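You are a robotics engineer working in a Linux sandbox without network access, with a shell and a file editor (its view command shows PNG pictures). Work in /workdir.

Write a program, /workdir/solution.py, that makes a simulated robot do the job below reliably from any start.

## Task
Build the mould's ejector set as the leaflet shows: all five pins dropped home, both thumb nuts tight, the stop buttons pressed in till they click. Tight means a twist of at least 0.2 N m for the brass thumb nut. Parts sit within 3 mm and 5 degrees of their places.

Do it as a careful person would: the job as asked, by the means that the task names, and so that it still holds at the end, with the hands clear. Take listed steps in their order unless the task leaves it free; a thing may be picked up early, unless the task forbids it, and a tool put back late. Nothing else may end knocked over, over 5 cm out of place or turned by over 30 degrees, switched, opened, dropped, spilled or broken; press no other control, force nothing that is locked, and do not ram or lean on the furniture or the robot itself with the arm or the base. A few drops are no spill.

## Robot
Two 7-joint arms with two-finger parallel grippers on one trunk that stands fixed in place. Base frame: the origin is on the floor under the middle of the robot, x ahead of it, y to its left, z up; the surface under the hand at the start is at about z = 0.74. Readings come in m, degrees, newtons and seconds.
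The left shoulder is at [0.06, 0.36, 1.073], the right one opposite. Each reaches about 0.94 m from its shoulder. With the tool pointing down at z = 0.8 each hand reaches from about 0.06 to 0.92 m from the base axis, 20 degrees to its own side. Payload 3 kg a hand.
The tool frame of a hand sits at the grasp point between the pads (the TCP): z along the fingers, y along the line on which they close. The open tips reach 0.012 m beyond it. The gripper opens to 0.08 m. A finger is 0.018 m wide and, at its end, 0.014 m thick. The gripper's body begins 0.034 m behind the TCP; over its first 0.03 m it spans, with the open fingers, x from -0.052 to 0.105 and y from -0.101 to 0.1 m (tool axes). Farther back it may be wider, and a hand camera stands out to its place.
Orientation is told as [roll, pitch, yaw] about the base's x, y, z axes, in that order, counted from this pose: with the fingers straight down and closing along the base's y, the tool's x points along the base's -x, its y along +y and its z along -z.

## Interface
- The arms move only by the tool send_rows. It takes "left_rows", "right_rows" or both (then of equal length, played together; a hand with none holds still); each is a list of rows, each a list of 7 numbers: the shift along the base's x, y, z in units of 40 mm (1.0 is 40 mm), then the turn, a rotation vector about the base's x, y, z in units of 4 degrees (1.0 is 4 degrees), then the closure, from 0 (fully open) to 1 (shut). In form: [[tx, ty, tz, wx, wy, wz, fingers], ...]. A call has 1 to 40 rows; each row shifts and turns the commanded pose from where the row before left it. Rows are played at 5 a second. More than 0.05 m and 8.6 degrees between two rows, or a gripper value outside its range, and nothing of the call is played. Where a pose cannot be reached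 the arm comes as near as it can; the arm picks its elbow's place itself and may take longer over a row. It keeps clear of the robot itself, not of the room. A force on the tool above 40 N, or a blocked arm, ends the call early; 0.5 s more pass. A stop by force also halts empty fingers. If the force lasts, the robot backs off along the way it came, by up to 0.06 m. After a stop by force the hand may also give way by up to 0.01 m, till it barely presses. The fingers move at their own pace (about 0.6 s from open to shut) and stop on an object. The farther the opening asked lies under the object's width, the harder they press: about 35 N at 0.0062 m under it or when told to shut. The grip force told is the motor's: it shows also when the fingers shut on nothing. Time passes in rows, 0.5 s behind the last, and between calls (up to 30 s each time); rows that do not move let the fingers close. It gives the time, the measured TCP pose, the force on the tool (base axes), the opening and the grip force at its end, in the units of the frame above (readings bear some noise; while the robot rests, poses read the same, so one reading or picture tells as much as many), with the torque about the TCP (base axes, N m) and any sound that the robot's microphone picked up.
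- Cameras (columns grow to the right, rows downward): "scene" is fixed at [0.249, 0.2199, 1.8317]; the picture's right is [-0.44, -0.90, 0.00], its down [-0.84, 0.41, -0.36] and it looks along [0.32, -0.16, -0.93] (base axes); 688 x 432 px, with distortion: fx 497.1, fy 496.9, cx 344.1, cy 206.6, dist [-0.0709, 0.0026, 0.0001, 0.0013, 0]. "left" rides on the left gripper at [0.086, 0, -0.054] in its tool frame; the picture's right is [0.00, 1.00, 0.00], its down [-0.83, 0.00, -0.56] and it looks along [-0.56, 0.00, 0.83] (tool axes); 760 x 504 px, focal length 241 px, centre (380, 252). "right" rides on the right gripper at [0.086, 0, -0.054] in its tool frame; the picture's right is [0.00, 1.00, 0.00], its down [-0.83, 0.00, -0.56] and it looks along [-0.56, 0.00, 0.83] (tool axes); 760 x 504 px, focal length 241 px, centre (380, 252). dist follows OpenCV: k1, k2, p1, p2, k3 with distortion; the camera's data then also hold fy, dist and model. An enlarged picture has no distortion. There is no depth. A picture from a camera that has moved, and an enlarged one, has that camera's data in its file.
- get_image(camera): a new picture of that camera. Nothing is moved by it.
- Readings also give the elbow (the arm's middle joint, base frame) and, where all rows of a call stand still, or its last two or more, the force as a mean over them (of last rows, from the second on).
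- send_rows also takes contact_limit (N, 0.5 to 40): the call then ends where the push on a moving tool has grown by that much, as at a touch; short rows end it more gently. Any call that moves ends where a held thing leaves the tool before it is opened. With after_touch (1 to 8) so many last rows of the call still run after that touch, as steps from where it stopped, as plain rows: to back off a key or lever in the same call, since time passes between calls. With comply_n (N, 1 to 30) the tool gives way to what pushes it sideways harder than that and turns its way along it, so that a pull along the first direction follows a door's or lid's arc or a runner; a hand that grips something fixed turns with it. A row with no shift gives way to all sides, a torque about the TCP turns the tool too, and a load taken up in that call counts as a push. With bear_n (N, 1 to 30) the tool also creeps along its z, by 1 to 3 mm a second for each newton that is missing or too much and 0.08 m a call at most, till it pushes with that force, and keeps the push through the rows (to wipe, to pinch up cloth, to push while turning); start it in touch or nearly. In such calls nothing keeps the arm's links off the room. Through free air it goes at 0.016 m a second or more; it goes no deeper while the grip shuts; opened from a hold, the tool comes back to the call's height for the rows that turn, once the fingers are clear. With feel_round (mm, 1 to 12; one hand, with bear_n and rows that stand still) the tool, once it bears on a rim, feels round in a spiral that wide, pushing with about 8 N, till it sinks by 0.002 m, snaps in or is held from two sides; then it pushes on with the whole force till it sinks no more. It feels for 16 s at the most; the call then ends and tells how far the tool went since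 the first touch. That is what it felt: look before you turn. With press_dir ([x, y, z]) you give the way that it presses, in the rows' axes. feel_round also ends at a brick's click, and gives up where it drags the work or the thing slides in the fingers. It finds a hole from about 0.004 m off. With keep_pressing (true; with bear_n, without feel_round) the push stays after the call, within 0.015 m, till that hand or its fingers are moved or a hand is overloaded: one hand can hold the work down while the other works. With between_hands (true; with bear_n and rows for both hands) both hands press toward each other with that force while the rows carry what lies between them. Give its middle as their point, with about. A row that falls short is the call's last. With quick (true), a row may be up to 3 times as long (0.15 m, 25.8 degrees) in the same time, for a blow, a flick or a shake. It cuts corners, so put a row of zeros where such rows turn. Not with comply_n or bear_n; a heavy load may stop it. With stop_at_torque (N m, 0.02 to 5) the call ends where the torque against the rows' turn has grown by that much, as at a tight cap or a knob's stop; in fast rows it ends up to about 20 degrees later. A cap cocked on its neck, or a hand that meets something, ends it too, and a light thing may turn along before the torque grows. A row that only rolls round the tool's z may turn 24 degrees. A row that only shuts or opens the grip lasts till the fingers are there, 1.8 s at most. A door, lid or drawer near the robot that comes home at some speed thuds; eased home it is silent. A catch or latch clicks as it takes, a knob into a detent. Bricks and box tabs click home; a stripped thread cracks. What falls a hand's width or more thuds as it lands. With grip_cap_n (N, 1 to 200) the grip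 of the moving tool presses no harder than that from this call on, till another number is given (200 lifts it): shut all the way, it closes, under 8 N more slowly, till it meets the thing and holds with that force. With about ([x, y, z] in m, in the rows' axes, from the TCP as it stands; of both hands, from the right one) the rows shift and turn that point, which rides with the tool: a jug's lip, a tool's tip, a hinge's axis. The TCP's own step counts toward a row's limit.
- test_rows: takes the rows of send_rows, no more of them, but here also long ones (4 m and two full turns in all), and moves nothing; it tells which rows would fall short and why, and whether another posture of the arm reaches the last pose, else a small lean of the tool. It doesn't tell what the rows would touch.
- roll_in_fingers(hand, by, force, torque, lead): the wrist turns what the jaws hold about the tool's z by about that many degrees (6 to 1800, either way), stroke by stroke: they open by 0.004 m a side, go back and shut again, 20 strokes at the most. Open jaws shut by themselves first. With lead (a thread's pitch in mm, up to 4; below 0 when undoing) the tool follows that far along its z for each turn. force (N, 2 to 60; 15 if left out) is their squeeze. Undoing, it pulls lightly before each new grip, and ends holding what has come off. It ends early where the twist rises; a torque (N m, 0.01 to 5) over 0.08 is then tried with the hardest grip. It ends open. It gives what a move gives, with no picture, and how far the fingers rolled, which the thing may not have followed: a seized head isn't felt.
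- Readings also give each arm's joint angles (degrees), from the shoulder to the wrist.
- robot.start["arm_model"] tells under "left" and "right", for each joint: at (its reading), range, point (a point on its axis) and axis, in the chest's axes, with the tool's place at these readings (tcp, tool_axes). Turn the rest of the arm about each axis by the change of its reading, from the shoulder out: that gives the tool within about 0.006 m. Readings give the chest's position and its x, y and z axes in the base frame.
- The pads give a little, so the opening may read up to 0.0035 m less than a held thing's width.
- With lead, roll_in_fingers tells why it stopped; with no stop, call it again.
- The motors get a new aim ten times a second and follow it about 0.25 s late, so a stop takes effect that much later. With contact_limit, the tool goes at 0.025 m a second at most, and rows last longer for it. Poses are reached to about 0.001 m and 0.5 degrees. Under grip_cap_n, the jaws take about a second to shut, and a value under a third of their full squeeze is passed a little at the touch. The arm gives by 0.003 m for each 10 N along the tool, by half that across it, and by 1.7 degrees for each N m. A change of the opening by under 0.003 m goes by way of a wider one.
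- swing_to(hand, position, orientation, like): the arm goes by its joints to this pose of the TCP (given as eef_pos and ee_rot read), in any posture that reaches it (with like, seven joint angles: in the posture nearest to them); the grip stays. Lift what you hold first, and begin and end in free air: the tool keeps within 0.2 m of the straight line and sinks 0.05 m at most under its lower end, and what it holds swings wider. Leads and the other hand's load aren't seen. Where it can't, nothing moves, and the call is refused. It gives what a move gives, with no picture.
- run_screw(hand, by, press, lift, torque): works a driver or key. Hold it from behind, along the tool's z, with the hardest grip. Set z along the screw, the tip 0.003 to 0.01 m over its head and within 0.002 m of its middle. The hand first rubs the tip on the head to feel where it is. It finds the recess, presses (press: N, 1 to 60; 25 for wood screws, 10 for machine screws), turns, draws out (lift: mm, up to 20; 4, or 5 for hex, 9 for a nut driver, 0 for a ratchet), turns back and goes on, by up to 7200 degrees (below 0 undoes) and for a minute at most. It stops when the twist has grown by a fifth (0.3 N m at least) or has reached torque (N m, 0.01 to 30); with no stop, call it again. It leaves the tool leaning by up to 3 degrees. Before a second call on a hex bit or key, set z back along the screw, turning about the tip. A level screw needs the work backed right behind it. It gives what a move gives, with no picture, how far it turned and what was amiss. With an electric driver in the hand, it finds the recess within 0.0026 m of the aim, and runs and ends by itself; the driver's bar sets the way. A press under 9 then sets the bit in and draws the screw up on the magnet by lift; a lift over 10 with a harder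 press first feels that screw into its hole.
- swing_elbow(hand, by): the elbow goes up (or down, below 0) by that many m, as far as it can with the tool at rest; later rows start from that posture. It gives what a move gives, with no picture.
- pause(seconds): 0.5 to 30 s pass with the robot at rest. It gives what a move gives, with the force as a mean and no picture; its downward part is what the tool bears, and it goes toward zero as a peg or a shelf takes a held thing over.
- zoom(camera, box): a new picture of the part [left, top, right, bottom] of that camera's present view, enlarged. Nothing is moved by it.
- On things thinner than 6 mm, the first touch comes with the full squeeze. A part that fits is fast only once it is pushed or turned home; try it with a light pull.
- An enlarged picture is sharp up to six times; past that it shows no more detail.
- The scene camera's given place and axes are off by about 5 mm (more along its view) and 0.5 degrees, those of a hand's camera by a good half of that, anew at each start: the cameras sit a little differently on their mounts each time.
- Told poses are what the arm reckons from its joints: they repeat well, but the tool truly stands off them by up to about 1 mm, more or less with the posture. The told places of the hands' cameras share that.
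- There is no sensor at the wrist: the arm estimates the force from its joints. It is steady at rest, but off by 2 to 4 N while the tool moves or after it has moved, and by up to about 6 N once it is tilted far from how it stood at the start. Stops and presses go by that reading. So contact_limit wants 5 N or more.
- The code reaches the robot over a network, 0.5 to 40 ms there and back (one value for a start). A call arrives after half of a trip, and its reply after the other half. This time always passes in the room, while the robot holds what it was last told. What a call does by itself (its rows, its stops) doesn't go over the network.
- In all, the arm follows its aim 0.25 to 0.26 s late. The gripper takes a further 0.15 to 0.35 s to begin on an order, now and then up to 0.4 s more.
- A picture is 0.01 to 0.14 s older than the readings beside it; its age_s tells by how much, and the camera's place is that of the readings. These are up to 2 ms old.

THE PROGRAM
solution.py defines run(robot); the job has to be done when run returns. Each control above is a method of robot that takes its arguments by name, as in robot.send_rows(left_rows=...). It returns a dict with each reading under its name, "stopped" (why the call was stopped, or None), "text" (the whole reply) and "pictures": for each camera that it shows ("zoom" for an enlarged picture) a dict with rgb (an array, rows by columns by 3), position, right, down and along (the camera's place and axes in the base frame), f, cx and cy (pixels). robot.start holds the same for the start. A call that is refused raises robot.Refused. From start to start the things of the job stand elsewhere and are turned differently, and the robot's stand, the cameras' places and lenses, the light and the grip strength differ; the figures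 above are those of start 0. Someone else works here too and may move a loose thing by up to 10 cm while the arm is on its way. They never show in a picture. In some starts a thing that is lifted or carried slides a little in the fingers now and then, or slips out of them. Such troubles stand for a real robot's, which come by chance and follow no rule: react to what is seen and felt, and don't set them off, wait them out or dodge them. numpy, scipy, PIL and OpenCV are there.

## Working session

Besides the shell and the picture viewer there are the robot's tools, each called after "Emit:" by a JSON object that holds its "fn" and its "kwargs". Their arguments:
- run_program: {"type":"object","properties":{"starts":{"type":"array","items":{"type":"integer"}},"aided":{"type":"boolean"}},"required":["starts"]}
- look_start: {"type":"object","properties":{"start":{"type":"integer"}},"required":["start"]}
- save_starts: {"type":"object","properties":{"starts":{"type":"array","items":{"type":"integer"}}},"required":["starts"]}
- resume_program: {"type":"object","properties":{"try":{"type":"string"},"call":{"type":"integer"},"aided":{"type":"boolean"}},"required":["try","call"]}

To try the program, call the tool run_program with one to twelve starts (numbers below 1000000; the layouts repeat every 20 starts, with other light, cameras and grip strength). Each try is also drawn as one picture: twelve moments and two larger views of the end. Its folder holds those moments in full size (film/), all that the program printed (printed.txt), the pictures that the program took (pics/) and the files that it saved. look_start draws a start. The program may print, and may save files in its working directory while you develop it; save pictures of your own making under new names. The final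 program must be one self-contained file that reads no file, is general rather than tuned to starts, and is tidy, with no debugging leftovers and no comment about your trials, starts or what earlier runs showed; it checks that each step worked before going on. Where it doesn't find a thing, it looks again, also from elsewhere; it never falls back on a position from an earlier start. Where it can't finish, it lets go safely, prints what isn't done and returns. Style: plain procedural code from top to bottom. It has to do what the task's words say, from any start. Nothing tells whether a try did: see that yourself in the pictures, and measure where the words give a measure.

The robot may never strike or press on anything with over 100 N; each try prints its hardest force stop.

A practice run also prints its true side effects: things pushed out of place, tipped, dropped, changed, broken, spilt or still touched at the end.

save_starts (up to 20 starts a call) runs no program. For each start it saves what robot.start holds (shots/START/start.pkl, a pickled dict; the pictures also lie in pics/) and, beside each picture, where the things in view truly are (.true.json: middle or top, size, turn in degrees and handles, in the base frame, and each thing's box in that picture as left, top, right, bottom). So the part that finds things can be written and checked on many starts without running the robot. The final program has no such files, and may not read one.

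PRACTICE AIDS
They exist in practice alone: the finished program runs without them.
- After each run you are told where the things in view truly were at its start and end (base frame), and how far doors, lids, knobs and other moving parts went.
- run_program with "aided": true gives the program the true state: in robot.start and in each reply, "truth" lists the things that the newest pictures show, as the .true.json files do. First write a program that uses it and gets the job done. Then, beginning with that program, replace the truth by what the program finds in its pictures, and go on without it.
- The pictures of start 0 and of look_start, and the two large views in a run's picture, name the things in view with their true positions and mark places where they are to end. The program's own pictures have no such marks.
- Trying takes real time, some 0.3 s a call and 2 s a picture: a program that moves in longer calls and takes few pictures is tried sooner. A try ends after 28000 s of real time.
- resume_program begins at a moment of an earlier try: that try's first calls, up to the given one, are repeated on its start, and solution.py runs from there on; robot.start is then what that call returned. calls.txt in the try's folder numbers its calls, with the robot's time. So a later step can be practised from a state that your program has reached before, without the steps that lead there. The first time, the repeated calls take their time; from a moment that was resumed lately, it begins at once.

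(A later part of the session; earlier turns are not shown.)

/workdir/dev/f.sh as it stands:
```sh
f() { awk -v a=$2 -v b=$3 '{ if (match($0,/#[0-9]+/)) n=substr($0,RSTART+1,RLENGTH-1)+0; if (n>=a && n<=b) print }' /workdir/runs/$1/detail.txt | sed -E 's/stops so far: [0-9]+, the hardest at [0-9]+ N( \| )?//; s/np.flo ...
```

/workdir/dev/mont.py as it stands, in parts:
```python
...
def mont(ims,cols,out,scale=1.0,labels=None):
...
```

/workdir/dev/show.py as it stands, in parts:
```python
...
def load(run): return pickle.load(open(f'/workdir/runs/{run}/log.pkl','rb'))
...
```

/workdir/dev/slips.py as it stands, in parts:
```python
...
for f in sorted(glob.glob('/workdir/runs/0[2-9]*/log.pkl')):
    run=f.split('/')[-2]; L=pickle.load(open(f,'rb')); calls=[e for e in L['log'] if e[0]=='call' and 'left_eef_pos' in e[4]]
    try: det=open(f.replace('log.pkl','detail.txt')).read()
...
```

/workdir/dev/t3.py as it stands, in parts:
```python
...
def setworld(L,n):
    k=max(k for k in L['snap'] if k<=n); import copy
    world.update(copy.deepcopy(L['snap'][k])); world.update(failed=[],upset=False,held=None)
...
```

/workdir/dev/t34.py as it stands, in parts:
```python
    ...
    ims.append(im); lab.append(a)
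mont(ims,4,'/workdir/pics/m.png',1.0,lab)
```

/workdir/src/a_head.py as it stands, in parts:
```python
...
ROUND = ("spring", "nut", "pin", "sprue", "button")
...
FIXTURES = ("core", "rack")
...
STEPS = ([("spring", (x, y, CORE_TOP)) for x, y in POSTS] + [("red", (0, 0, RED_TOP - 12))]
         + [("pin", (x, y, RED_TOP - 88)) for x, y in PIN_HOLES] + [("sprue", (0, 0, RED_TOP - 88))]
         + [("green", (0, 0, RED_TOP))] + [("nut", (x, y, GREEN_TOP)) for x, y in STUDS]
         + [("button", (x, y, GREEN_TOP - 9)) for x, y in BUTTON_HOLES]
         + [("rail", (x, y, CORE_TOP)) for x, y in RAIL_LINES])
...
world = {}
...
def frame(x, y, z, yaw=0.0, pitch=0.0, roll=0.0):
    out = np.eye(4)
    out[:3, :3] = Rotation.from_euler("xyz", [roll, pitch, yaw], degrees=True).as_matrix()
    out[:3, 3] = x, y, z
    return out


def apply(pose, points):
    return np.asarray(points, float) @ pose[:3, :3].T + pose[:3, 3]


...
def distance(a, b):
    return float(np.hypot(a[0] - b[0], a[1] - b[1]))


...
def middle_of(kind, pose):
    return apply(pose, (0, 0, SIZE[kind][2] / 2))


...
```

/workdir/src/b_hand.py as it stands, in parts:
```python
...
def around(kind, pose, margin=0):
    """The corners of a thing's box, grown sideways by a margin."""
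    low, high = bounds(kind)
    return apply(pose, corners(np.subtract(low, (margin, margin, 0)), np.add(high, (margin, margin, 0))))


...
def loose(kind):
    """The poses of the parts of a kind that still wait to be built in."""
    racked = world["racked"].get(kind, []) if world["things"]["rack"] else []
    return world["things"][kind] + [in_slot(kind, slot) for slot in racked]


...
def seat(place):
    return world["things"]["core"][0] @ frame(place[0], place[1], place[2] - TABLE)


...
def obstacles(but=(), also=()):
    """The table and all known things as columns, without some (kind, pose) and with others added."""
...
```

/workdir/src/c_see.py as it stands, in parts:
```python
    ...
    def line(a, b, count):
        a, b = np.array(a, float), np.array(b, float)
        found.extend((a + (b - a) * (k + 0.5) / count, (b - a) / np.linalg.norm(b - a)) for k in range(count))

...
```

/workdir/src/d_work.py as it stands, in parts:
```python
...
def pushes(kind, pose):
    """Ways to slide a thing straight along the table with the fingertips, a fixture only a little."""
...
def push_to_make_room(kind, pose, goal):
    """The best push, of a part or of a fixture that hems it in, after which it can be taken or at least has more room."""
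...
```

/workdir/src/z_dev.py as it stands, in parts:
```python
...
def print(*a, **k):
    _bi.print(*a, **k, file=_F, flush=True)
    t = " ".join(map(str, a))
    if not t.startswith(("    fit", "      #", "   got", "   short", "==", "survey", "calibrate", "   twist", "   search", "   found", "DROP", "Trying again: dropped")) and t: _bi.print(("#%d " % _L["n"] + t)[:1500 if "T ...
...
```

Emit:
{"fn": "run_program", "kwargs": {"starts": [10,11,12,13,14,15], "aided": true}}

```text
start 10: the program ran to its end; ended at 968 s after 591 calls; force stops 0; side effects: none; picture: runs/038_start10/film.png
truly, at the start (base frame, m): mould core plate middle [0.571, 0.097, 0.803], turned 2.0 degrees; ejector pin middle [0.587, -0.176, 0.79], turned -90.0 degrees; ejector pin middle [0.587, -0.226, 0.79], turned -90.0 degrees; ejector pin middle [0.587, -0.276, 0.79], turned -90.0 degrees; ejector pin middle [0.587, -0.326, 0.79], turned -90.0 degrees; bronze sprue pin middle [0.537, -0.191, 0.79], turned -90.0 degrees; die spring middle [0.451, -0.272, 0.755], turned 32.0 degrees; spacer rail middle [0.462, 0.307, 0.771], turned -110.0 degrees; die spring middle [0.66, -0.131, 0.755], turned -136.0 degrees; spacer rail middle [0.448, 0.473, 0.771], turned 11.0 degrees; red retainer plate middle [0.661, 0.232, 0.757], turned 15.0 degrees; green back plate middle [0.669, 0.396, 0.746], turned 138.0 degrees; brass thumb nut middle [0.395, -0.118, 0.747], turned 73.0 degrees; black stop button middle [0.537, -0.256, 0.78], turned -90.0 degrees; brass thumb nut middle [0.376, -0.456, 0.747], turned -112.0 degrees; black stop button middle [0.537, -0.311, 0.78], turned -90.0 degrees
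truly, at the end (base frame, m): mould core plate middle [0.571, 0.097, 0.803], turned 2.0 degrees; ejector pin middle [0.611, 0.082, 0.811], turned -31.0 degrees; bronze sprue pin middle [0.571, 0.098, 0.811], turned -131.0 degrees; die spring middle [0.501, 0.094, 0.828], turned 105.0 degrees; spacer rail middle [0.569, 0.152, 0.844], turned -179.0 degrees; die spring middle [0.641, 0.099, 0.828], turned -121.0 degrees; spacer rail middle [0.572, 0.042, 0.844], turned -178.0 degrees; red retainer plate middle [0.571, 0.097, 0.86], turned 2.0 degrees; green back plate middle [0.571, 0.097, 0.861], turned 2.0 degrees; brass thumb nut middle [0.598, 0.098, 0.874], turned 43.0 degrees; black stop button middle [0.645, 0.083, 0.867], turned 26.0 degrees; brass thumb nut middle [0.544, 0.097, 0.874], turned -136.0 degrees; black stop button middle [0.498, 0.112, 0.867], turned -88.0 degrees; pin block middle [0.563, -0.251, 0.76], turned -90.0 degrees
#37 Trying again: the spring slipped out of the fingers
#59 Trying again: the spring is not where it was
#70 Trying again: the spring slipped out of the fingers
#258 PUSH green left 95 [ 0.99 -0.14] [501.  -6. 759. -98.  45.   0.] 0
#531 PUSH rail right 145 [0.97 0.25] [458. -55. 774. 105.   0.   0.] 0
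#591 calls 591 cpu 92 built 15

start 11: the program ran to its end; ended at 598 s after 354 calls; force stops 2, the hardest at 40 N; side effects: none; picture: runs/038_start11/film.png
truly, at the start (base frame, m): mould core plate middle [0.612, -0.031, 0.803], turned -171.0 degrees; ejector pin middle [0.572, -0.235, 0.79], turned -90.0 degrees; ejector pin middle [0.572, -0.285, 0.79], turned -90.0 degrees; ejector pin middle [0.573, -0.335, 0.79], turned -90.0 degrees; ejector pin middle [0.573, -0.385, 0.79], turned -90.0 degrees; bronze sprue pin middle [0.522, -0.25, 0.79], turned -90.0 degrees; die spring middle [0.41, 0.044, 0.755], turned 102.0 degrees; spacer rail middle [0.472, 0.448, 0.771], turned 61.0 degrees; die spring middle [0.792, -0.3, 0.755], turned -91.0 degrees; spacer rail middle [0.702, 0.189, 0.771], turned 97.0 degrees; red retainer plate middle [0.455, 0.207, 0.757], turned 6.0 degrees; green back plate middle [0.525, 0.312, 0.746], turned -11.0 degrees; brass thumb nut middle [0.47, 0.117, 0.747], turned 64.0 degrees; black stop button middle [0.523, -0.315, 0.78], turned -90.0 degrees; brass thumb nut middle [0.441, -0.128, 0.747], turned 57.0 degrees; black stop button middle [0.523, -0.37, 0.78], turned -90.0 degrees
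truly, at the end (base frame, m): mould core plate middle [0.626, 0.004, 0.803], turned -172.0 degrees; ejector pin middle [0.663, 0.026, 0.811], turned -172.0 degrees; ejector pin middle [0.588, -0.019, 0.811], turned 24.0 degrees; ejector pin middle [0.584, 0.015, 0.811], turned -36.0 degrees; ejector pin middle [0.667, -0.008, 0.811], turned -97.0 degrees; bronze sprue pin middle [0.625, 0.004, 0.811], turned -155.0 degrees; die spring middle [0.694, 0.014, 0.828], turned -132.0 degrees; spacer rail middle [0.618, 0.059, 0.844], turned 8.0 degrees; die spring middle [0.557, -0.005, 0.828], turned -98.0 degrees; spacer rail middle [0.749, 0.451, 0.771], turned 100.0 degrees; red retainer plate middle [0.625, 0.004, 0.86], turned 8.0 degrees; green back plate middle [0.641, -0.146, 0.746], turned 2.0 degrees; brass thumb nut middle [0.47, 0.117, 0.747], turned 64.0 degrees; black stop button middle [0.524, -0.36, 0.78], turned -90.0 degrees; brass thumb nut middle [0.441, -0.128, 0.747], turned 57.0 degrees; black stop button middle [0.524, -0.415, 0.78], turned -90.0 degrees
#267 PUSH core right 45 [-0.16  0.99] [ 626. -114.  811.   99.  -24.    0.] 70
#277 PUSH rack right 45 [ 0.01 -1.  ] [ 547. -193.  778.   90.   24.   -0.] 62
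#285 TROUBLE there is no room to take the green
#303 PUSH core left 20 [0.99 0.15] [ 497.  -15.  811. -171.   24.    0.] 70
#313 TROUBLE there is no room to take the rail
#315 PUSH core left 20 [0.99 0.15] [ 504.  -14.  811. -172.   24.    0.] 70
#354 calls 354 cpu 117 built 9

start 12: the program ran to its end; ended at 950 s after 599 calls; force stops 0; side effects: none; picture: runs/038_start12/film.png
truly, at the start (base frame, m): mould core plate middle [0.498, -0.055, 0.803], turned -177.0 degrees; ejector pin middle [0.608, -0.234, 0.79], turned -122.0 degrees; ejector pin middle [0.582, -0.276, 0.79], turned -122.0 degrees; ejector pin middle [0.555, -0.319, 0.79], turned -122.0 degrees; ejector pin middle [0.529, -0.361, 0.79], turned -122.0 degrees; bronze sprue pin middle [0.558, -0.22, 0.79], turned -122.0 degrees; die spring middle [0.753, -0.105, 0.755], turned 122.0 degrees; spacer rail middle [0.712, 0.325, 0.771], turned 96.0 degrees; die spring middle [0.765, 0.059, 0.755], turned -144.0 degrees; spacer rail middle [0.502, 0.203, 0.771], turned 59.0 degrees; red retainer plate middle [0.689, 0.191, 0.757], turned 2.0 degrees; green back plate middle [0.502, 0.423, 0.746], turned 162.0 degrees; brass thumb nut middle [0.637, -0.443, 0.747], turned -63.0 degrees; black stop button middle [0.523, -0.276, 0.78], turned -122.0 degrees; brass thumb nut middle [0.693, -0.037, 0.747], turned -121.0 degrees; black stop button middle [0.495, -0.322, 0.78], turned -122.0 degrees
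truly, at the end (base frame, m): mould core plate middle [0.494, 0.012, 0.803], turned -178.0 degrees; ejector pin middle [0.455, -0.006, 0.811], turned -87.0 degrees; ejector pin middle [0.534, 0.031, 0.811], turned 178.0 degrees; bronze sprue pin middle [0.495, 0.013, 0.811], turned -163.0 degrees; die spring middle [0.564, 0.014, 0.828], turned 105.0 degrees; spacer rail middle [0.497, -0.043, 0.844], turned -178.0 degrees; die spring middle [0.425, 0.009, 0.828], turned -154.0 degrees; spacer rail middle [0.492, 0.067, 0.844], turned 2.0 degrees; red retainer plate middle [0.495, 0.012, 0.86], turned 2.0 degrees; green back plate middle [0.495, 0.012, 0.861], turned 2.0 degrees; brass thumb nut middle [0.522, 0.013, 0.874], turned -74.0 degrees; black stop button middle [0.421, 0.026, 0.867], turned -8.0 degrees; brass thumb nut middle [0.468, 0.011, 0.874], turned -139.0 degrees; black stop button middle [0.568, -0.002, 0.867], turned -128.0 degrees; pin block middle [0.581, -0.306, 0.76], turned -122.0 degrees
#48 Trying again: the spring is not where it was
#235 PUSH core left 45 [-0.06  1.  ] [ 502. -139.  811.  -87.   24.    0.] 70
#247 PUSH rack left 45 [ 0.85 -0.53] [ 488. -247.  778. -122.  -24.    0.] 0
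#257 PUSH green right 195 [1.   0.05] [ 361. -162.  756.   93.    0.    0.] 0
#403 Trying again: the nut is not where it was
#539 PUSH core right 45 [-0.04  1.  ] [ 500. -106.  811.   92.  -24.    0.] 70
#599 calls 599 cpu 97 built 15

start 13: the program ran to its end; ended at 807 s after 504 calls; force stops 0; side effects: none; picture: runs/038_start13/film.png
truly, at the start (base frame, m): mould core plate middle [0.549, -0.022, 0.803], turned -95.0 degrees; ejector pin middle [0.469, -0.19, 0.79], turned -60.0 degrees; ejector pin middle [0.493, -0.234, 0.79], turned -60.0 degrees; ejector pin middle [0.518, -0.277, 0.79], turned -60.0 degrees; ejector pin middle [0.543, -0.321, 0.79], turned -60.0 degrees; bronze sprue pin middle [0.433, -0.228, 0.79], turned -60.0 degrees; die spring middle [0.426, 0.015, 0.755], turned 129.0 degrees; spacer rail middle [0.326, 0.35, 0.771], turned -42.0 degrees; die spring middle [0.286, -0.229, 0.755], turned 101.0 degrees; spacer rail middle [0.631, 0.313, 0.771], turned 125.0 degrees; red retainer plate middle [0.464, 0.134, 0.757], turned 0.0 degrees; green back plate middle [0.378, 0.229, 0.746], turned -7.0 degrees; brass thumb nut middle [0.626, -0.317, 0.747], turned -51.0 degrees; black stop button middle [0.465, -0.285, 0.78], turned -60.0 degrees; brass thumb nut middle [0.286, -0.037, 0.747], turned 108.0 degrees; black stop button middle [0.492, -0.332, 0.78], turned -60.0 degrees
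truly, at the end (base frame, m): mould core plate middle [0.584, -0.025, 0.803], turned -95.0 degrees; ejector pin middle [0.564, -0.064, 0.811], turned -65.0 degrees; ejector pin middle [0.571, 0.015, 0.811], turned -80.0 degrees; die spring middle [0.577, -0.095, 0.828], turned -38.0 degrees; spacer rail middle [0.326, 0.35, 0.771], turned -42.0 degrees; die spring middle [0.59, 0.043, 0.828], turned 105.0 degrees; spacer rail middle [0.545, 0.106, 0.771], turned -15.0 degrees; red retainer plate middle [0.584, -0.026, 0.86], turned 85.0 degrees; green back plate middle [0.584, -0.026, 0.861], turned 85.0 degrees; brass thumb nut middle [0.586, 0.001, 0.874], turned -80.0 degrees; black stop button middle [0.607, 0.046, 0.867], turned -45.0 degrees; brass thumb nut middle [0.582, -0.052, 0.874], turned 50.0 degrees; black stop button middle [0.561, -0.097, 0.867], turned -65.0 degrees; pin block middle [0.485, -0.267, 0.76], turned -60.0 degrees
#240 PUSH green left 145 [0.7  0.71] [365.  -3. 759. -45. -24.  -0.] 0
#280 Trying again: the nut slipped out of the fingers
#490 PUSH core right 45 [ 1.   -0.09] [466. -13. 811.  -5. -24.  -0.] 70
#501 TROUBLE there is no room to take the rail
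#503 TROUBLE there is no room to take the rail
#504 calls 504 cpu 74 built 13

start 14: the program ran to its end; ended at 1345 s after 693 calls; force stops 0; side effects: mould nut0 on the floor; picture: runs/038_start14/film.png
truly, at the start (base frame, m): mould core plate middle [0.524, -0.011, 0.803], turned 174.0 degrees; ejector pin middle [0.535, -0.182, 0.79], turned -80.0 degrees; ejector pin middle [0.544, -0.232, 0.79], turned -80.0 degrees; ejector pin middle [0.553, -0.281, 0.79], turned -80.0 degrees; ejector pin middle [0.562, -0.33, 0.79], turned -80.0 degrees; bronze sprue pin middle [0.488, -0.206, 0.79], turned -80.0 degrees; die spring middle [0.406, 0.139, 0.755], turned -172.0 degrees; die spring middle [0.319, -0.148, 0.755], turned -37.0 degrees; spacer rail middle [0.631, 0.492, 0.771], turned -144.0 degrees; red retainer plate middle [0.561, 0.268, 0.757], turned -61.0 degrees; green back plate middle [0.412, 0.295, 0.746], turned -119.0 degrees; brass thumb nut middle [0.319, -0.332, 0.747], turned 174.0 degrees; black stop button middle [0.5, -0.27, 0.78], turned -80.0 degrees; brass thumb nut middle [0.389, 0.097, 0.747], turned 78.0 degrees; black stop button middle [0.51, -0.324, 0.78], turned -80.0 degrees; leaflet middle [0.808, 0.093, 0.873], turned -81.0 degrees
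truly, at the end (base frame, m): mould core plate middle [0.557, -0.047, 0.803], turned 175.0 degrees; ejector pin middle [0.519, -0.027, 0.811], turned -16.0 degrees; ejector pin middle [0.598, -0.034, 0.811], turned -152.0 degrees; bronze sprue pin middle [0.557, -0.047, 0.811], turned -140.0 degrees; die spring middle [0.488, -0.041, 0.828], turned -167.0 degrees; spacer rail middle [0.562, 0.007, 0.844], turned 175.0 degrees; die spring middle [0.626, -0.053, 0.828], turned 19.0 degrees; spacer rail middle [0.552, -0.102, 0.844], turned -5.0 degrees; red retainer plate middle [0.557, -0.047, 0.86], turned 175.0 degrees; green back plate middle [0.557, -0.048, 0.861], turned -5.0 degrees; black stop button middle [0.486, -0.025, 0.867], turned 25.0 degrees; brass thumb nut middle [0.53, -0.045, 0.874], turned -37.0 degrees; black stop button middle [0.628, -0.071, 0.867], turned -83.0 degrees; pin block middle [0.525, -0.261, 0.76], turned -80.0 degrees
#235 PUSH core right 45 [ 0.99 -0.1 ] [412.   0. 811. 174.  24.   0.] 70
#299 Trying again: the nut slipped out of the fingers
#376 Trying again: the nut slipped out of the fingers
#569 TROUBLE no nut is to be seen
#629 PUSH core left 45 [-0.1 -1. ] [569.  69. 811. -96. -24.   0.] 70
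#639 PUSH rail left 70 [0.6 0.8] [369. -41. 774. -37.   0.   0.] 0
#693 calls 693 cpu 277 built 14

start 15: the program ran to its end; ended at 808 s after 529 calls; force stops 0; side effects: none; picture: runs/038_start15/film.png
truly, at the start (base frame, m): mould core plate middle [0.436, 0.093, 0.803], turned 175.0 degrees; ejector pin middle [0.554, -0.081, 0.79], turned -80.0 degrees; ejector pin middle [0.562, -0.13, 0.79], turned -80.0 degrees; ejector pin middle [0.571, -0.179, 0.79], turned -80.0 degrees; ejector pin middle [0.58, -0.229, 0.79], turned -80.0 degrees; bronze sprue pin middle [0.507, -0.104, 0.79], turned -80.0 degrees; die spring middle [0.376, -0.15, 0.755], turned 171.0 degrees; spacer rail middle [0.431, 0.487, 0.771], turned 138.0 degrees; die spring middle [0.487, -0.31, 0.755], turned -179.0 degrees; spacer rail middle [0.64, 0.398, 0.771], turned -38.0 degrees; red retainer plate middle [0.433, 0.25, 0.757], turned 11.0 degrees; green back plate middle [0.399, 0.345, 0.746], turned 5.0 degrees; brass thumb nut middle [0.385, -0.015, 0.747], turned 63.0 degrees; black stop button middle [0.518, -0.168, 0.78], turned -80.0 degrees; brass thumb nut middle [0.555, -0.309, 0.747], turned 63.0 degrees; black stop button middle [0.528, -0.223, 0.78], turned -80.0 degrees
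truly, at the end (base frame, m): mould core plate middle [0.436, 0.093, 0.803], turned 175.0 degrees; ejector pin middle [0.394, 0.081, 0.811], turned -110.0 degrees; ejector pin middle [0.398, 0.114, 0.811], turned -22.0 degrees; ejector pin middle [0.473, 0.073, 0.811], turned -86.0 degrees; ejector pin middle [0.477, 0.107, 0.811], turned -22.0 degrees; bronze sprue pin middle [0.435, 0.094, 0.811], turned -132.0 degrees; die spring middle [0.367, 0.1, 0.828], turned -179.0 degrees; spacer rail middle [0.431, 0.487, 0.771], turned 138.0 degrees; die spring middle [0.506, 0.088, 0.828], turned -63.0 degrees; spacer rail middle [0.463, 0.204, 0.771], turned -30.0 degrees; red retainer plate middle [0.435, 0.094, 0.86], turned -5.0 degrees; green back plate middle [0.436, 0.093, 0.861], turned 175.0 degrees; brass thumb nut middle [0.408, 0.096, 0.874], turned 45.0 degrees; black stop button middle [0.507, 0.07, 0.867], turned -86.0 degrees; brass thumb nut middle [0.462, 0.091, 0.874], turned 68.0 degrees; black stop button middle [0.365, 0.117, 0.867], turned 65.0 degrees
#33 Trying again: the spring is not where it was
#106 Trying again: the red slipped out of the fingers
#248 PUSH green right 70 [0.95 0.31] [342. 191. 759. 108.  45.   0.] 0
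#310 Trying again: the nut slipped out of the fingers
#526 TROUBLE there is no room to take the rail
#528 TROUBLE there is no room to take the rail
#529 calls 529 cpu 82 built 13
```

```bash
cd /workdir; . dev/f.sh; f 038_start13 262 292 | grep -v "fit #"; echo; f 038_start14 280 380 | grep -v "fit #"; echo; f 038_start15 295 315| grep -v "fit #"; echo; f 038_start10 28 72 | grep -v "fit #"
```

```text
   twist check green [0.07 0.74 0.  ] 0.75 True
== nut (27, 0, 867.0)  #268 t=390
   got plan #270 nut left rest upright [286. -37. 748.] cost 3 
   got #279 left [286.2 -37.5 781.8 -90.   -0.2   0.3] w 23.4
      #280 send_rows heard: thud | stopped in row 15 (left hand): the held thing left the tool
Trying again: the nut slipped out of the fingers
   search #280 nut [425.  25. 842.]
   found #284 [('upright', ([ 624., -317.,  748.])), ('lying', ([420.,  20., 752.]))]
   got plan #287 nut right rest upright [ 627. -318.  748.] cost 2 

      #281 send_rows heard: thud
DROP nut [ 578. -106.  841.  -80.   -0.    0.]
Trying again: dropped
   search #283 nut [ 578. -106.  841.]
   found #288 [('upright', ([ 579., -106.,  748.])), ('upright', ([ 318., -332.,  748.]))]
   got plan #290 nut left rest upright [ 320. -332.  748.] cost 10 
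   got #297 left [ 319.9 -331.9  781.4 -159.7    0.     0. ] w 24.2
      #299 send_rows heard: thud, thud | stopped in row 12 (left hand): the held thing left the tool
Trying again: the nut slipped out of the fingers
   search #299 nut [ 389. -229.  833.]
   found #361 [('upright', ([ 579., -108.,  748.]))]
   got plan #364 nut right rest upright [ 579. -107.  748.] cost 74 aside
   got #374 right [ 580.1 -114.6  784.8   95.1  -23.7    0. ] w 23.6
      #376 send_rows stopped in row 8 (right hand): the held thing left the tool
Trying again: the nut slipped out of the fingers
   search #376 nut [ 609. -148.  816.]
   found #379 [('upright', ([ 580., -107.,  748.]))]

      #295 send_rows heard: thud
DROP nut [466.   1. 847. 146.   0.  -0.]
Trying again: dropped
   search #297 nut [466.   1. 847.]
   found #301 [('upright', ([384., -15., 748.])), ('upright', ([465.,   1., 748.]))]
   got plan #303 nut right rest upright [384. -15. 748.] cost 21 
Trying again: the nut slipped out of the fingers
   search #310 nut [384. -14. 772.]
   found #314 [('upright', ([385., -16., 748.])), ('upright', ([466.,   0., 748.]))]

== spring (70, 0, 813.0)  #28 t=51
   got plan #30 spring right rest upright [ 660. -131.  755.] cost 4 
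Trying again: the spring slipped out of the fingers
   search #37 spring [ 660. -131.  780.]
   found #39 [('upright', ([ 454., -276.,  755.])), ('upright', ([ 661., -131.,  755.]))]
   got plan #41 spring right rest upright [ 451. -272.  755.] cost 4 
   got #49 right [ 451.3 -271.3  792.9   -0.2    0.2    0.1] w 18.9
DROP spring [563. 180. 853.  65.   0.   0.]
Trying again: dropped
   search #53 spring [563. 180. 853.]
   found #56 [('lying', ([ 661., -137.,  750.])), ('upright', ([562., 180., 755.]))]
Trying again: the spring is not where it was
   got plan #61 spring right rest upright [ 661. -131.  755.] cost 4 
   got #68 right [ 659.6 -130.2  793.    80.1   -0.4   -0. ] w 18.2
      #70 send_rows heard: thud | stopped in row 11 (right hand): the held thing left the tool
Trying again: the spring slipped out of the fingers
   search #70 spring [650. -15. 849.]
   found #72 [('upright', ([562., 180., 755.])), ('upright', ([649.,  -8., 755.]))]
```

```bash
cd /workdir; cat > dev/t35.py <<'EOF'
"""top views of the world at the last snapshot before a call, with the pushes on offer"""
from t3 import *
import copy
ims=[];lab=[]
for a in sys.argv[1:]:
    run,n,kind=a.split(':'); run=run.replace('s','_start'); L=load(run); setworld(L,int(n)); world['pushed']=[]
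    world['reading']=[e[4] for e in L['log'] if e[0]=='call' and e[1]<=int(n) and 'left_eef_pos' in e[4]][-1]
    core=world['things']['core'][0]; p=min(loose(kind),key=lambda q:distance(q[:,3],core[:,3]))
    im=np.full((380,380,3),255,np.uint8)
    P=lambda q:(int(190-(q[1]-core[1,3])*.55),int(190-(q[0]-core[0,3])*.55))
    for b in obstacles()[1:]:
        q=apply(frame(b[0],b[1],0,b[2]),[(u*(b[3]+b[5]),v*(b[4]+b[5]),0) for u,v in((1,1),(1,-1),(-1,-1),(-1,1))]); cv2.polylines(im,[np.array([P(x) for x in q])],True,(0,0,0))
    cv2.polylines(im,[cv2.convexHull(np.array([P(x) for x in around(kind,p)]))],True,(255,0,0),2); cv2.line(im,P((400,-900)),P((400,900)),(200,200,200))
    for name,o in [(kind,p)]*(kind not in ROUND)+[(f,loose(f)[0]) for f in FIXTURES]:
        for u in pushes(name,o): cv2.arrowedLine(im,P(middle_of(name,o)),P(middle_of(name,o)+u['far']*u['line']),(0,0,255))
    ims.append(im); lab.append(a)
    try: u=push_to_make_room(kind,p,seat([s for s in STEPS if s[0]==kind][0][1])); print(a,u['kind'],u['far'],u['line'].round(2))
    except Trouble as t: print(a,t)
mont(ims,4,'/workdir/pics/m.png',1.0,lab)
EOF
cd dev; OMP_NUM_THREADS=1 python3 t35.py 038s15:527:rail 038s13:502:rail 038s11:286:green 038s11:314:rail; cd ..; . dev/f.sh; f 038_start11 255 316 | grep -v "fit #"
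```

```text
038s15:527:rail there is no room to take the rail
038s13:502:rail there is no room to take the rail
038s11:286:green core 45 [-0.15  0.99  0.  ]
038s11:314:rail core 20 [0.99 0.15 0.  ]
   got #258 left [526.3 311.7 779.9 -11.    0.    0.1] w 53.8
DROP green [ 642. -147.  835.    2.    0.    0.]
Trying again: dropped
   search #262 green [ 642. -147.  835.]
   found #265 [('upright', ([ 640., -146.,  746.]))]
PUSH core right 45 [-0.16  0.99] [ 626. -114.  811.   99.  -24.    0.] 70
      #271 send_rows stopped in row 14 (right hand): passed its limit at 40 N (the readings are from after the stop)
   got pushed [([609.,   2., 776.])]
PUSH rack right 45 [ 0.01 -1.  ] [ 547. -193.  778.   90.   24.   -0.] 62
   got pushed [([ 549., -356.,  760.])]
TROUBLE there is no room to take the green
== rail (0, 55, 813.0)  #285 t=438
   got plan #288 rail left rest upright [472. 448. 771.] cost 9 
   got #295 left [471.5 448.  825.5  61.    0.4  -0.1] w 17.9
DROP rail [528. -97. 880.  -7.   0.  -0.]
Trying again: dropped
   search #299 rail [528. -97. 880.]
   found #301 [('upright', ([529., -98., 771.])), ('upright', ([750., 450., 771.]))]
PUSH core left 20 [0.99 0.15] [ 497.  -15.  811. -171.   24.    0.] 70
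      #307 send_rows stopped in row 8 (left hand): passed its limit at 40 N (the readings are from after the stop)
   got pushed [([616.,   2., 776.])]
TROUBLE there is no room to take the rail
== rail (0, -55, 813.0)  #313 t=512
PUSH core left 20 [0.99 0.15] [ 504.  -14.  811. -172.   24.    0.] 70
```

View /workdir/pics/m.png

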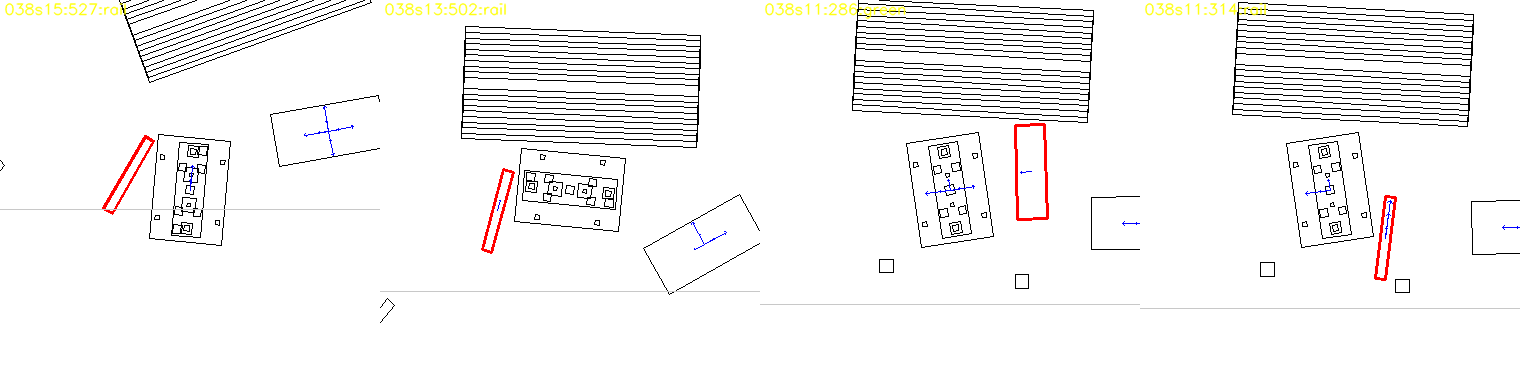

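```bash
cd /workdir; ls; wc -l src/*.py; cat dev/mk.py; ls runs 2>/dev/null | tail -5
```

```text
__pycache__
dev
pics
runs
shots
solution.py
src
src_v1
src_v2
src_v3
src_v4
start0
  177 src/a_head.py
  345 src/b_hand.py
  614 src/c_see.py
  694 src/d_work.py
   91 src/z_dev.py
 1921 total
"""mk.py [final | RUN CALL]: writes solution.py from src/"""
import glob,sys,pickle
fs=sorted(glob.glob('/workdir/src/[a-y]_*.py'))
s=''.join(open(f).read() for f in fs)
if sys.argv[1:]!=['final']:
    z=open('/workdir/src/z_dev.py').read()
    if len(sys.argv)>2:
        L=pickle.load(open(f'/workdir/runs/{sys.argv[1]}/log.pkl','rb')); n=int(sys.argv[2])
        z=z.replace('_RESUME = None','_RESUME = (%d, %r)'%(n,pickle.dumps(L['snap'][n])))
    s+=z
open('/workdir/solution.py','w').write(s)
compile(s,'solution.py','exec')
038_start11
038_start12
038_start13
038_start14
038_start15
```

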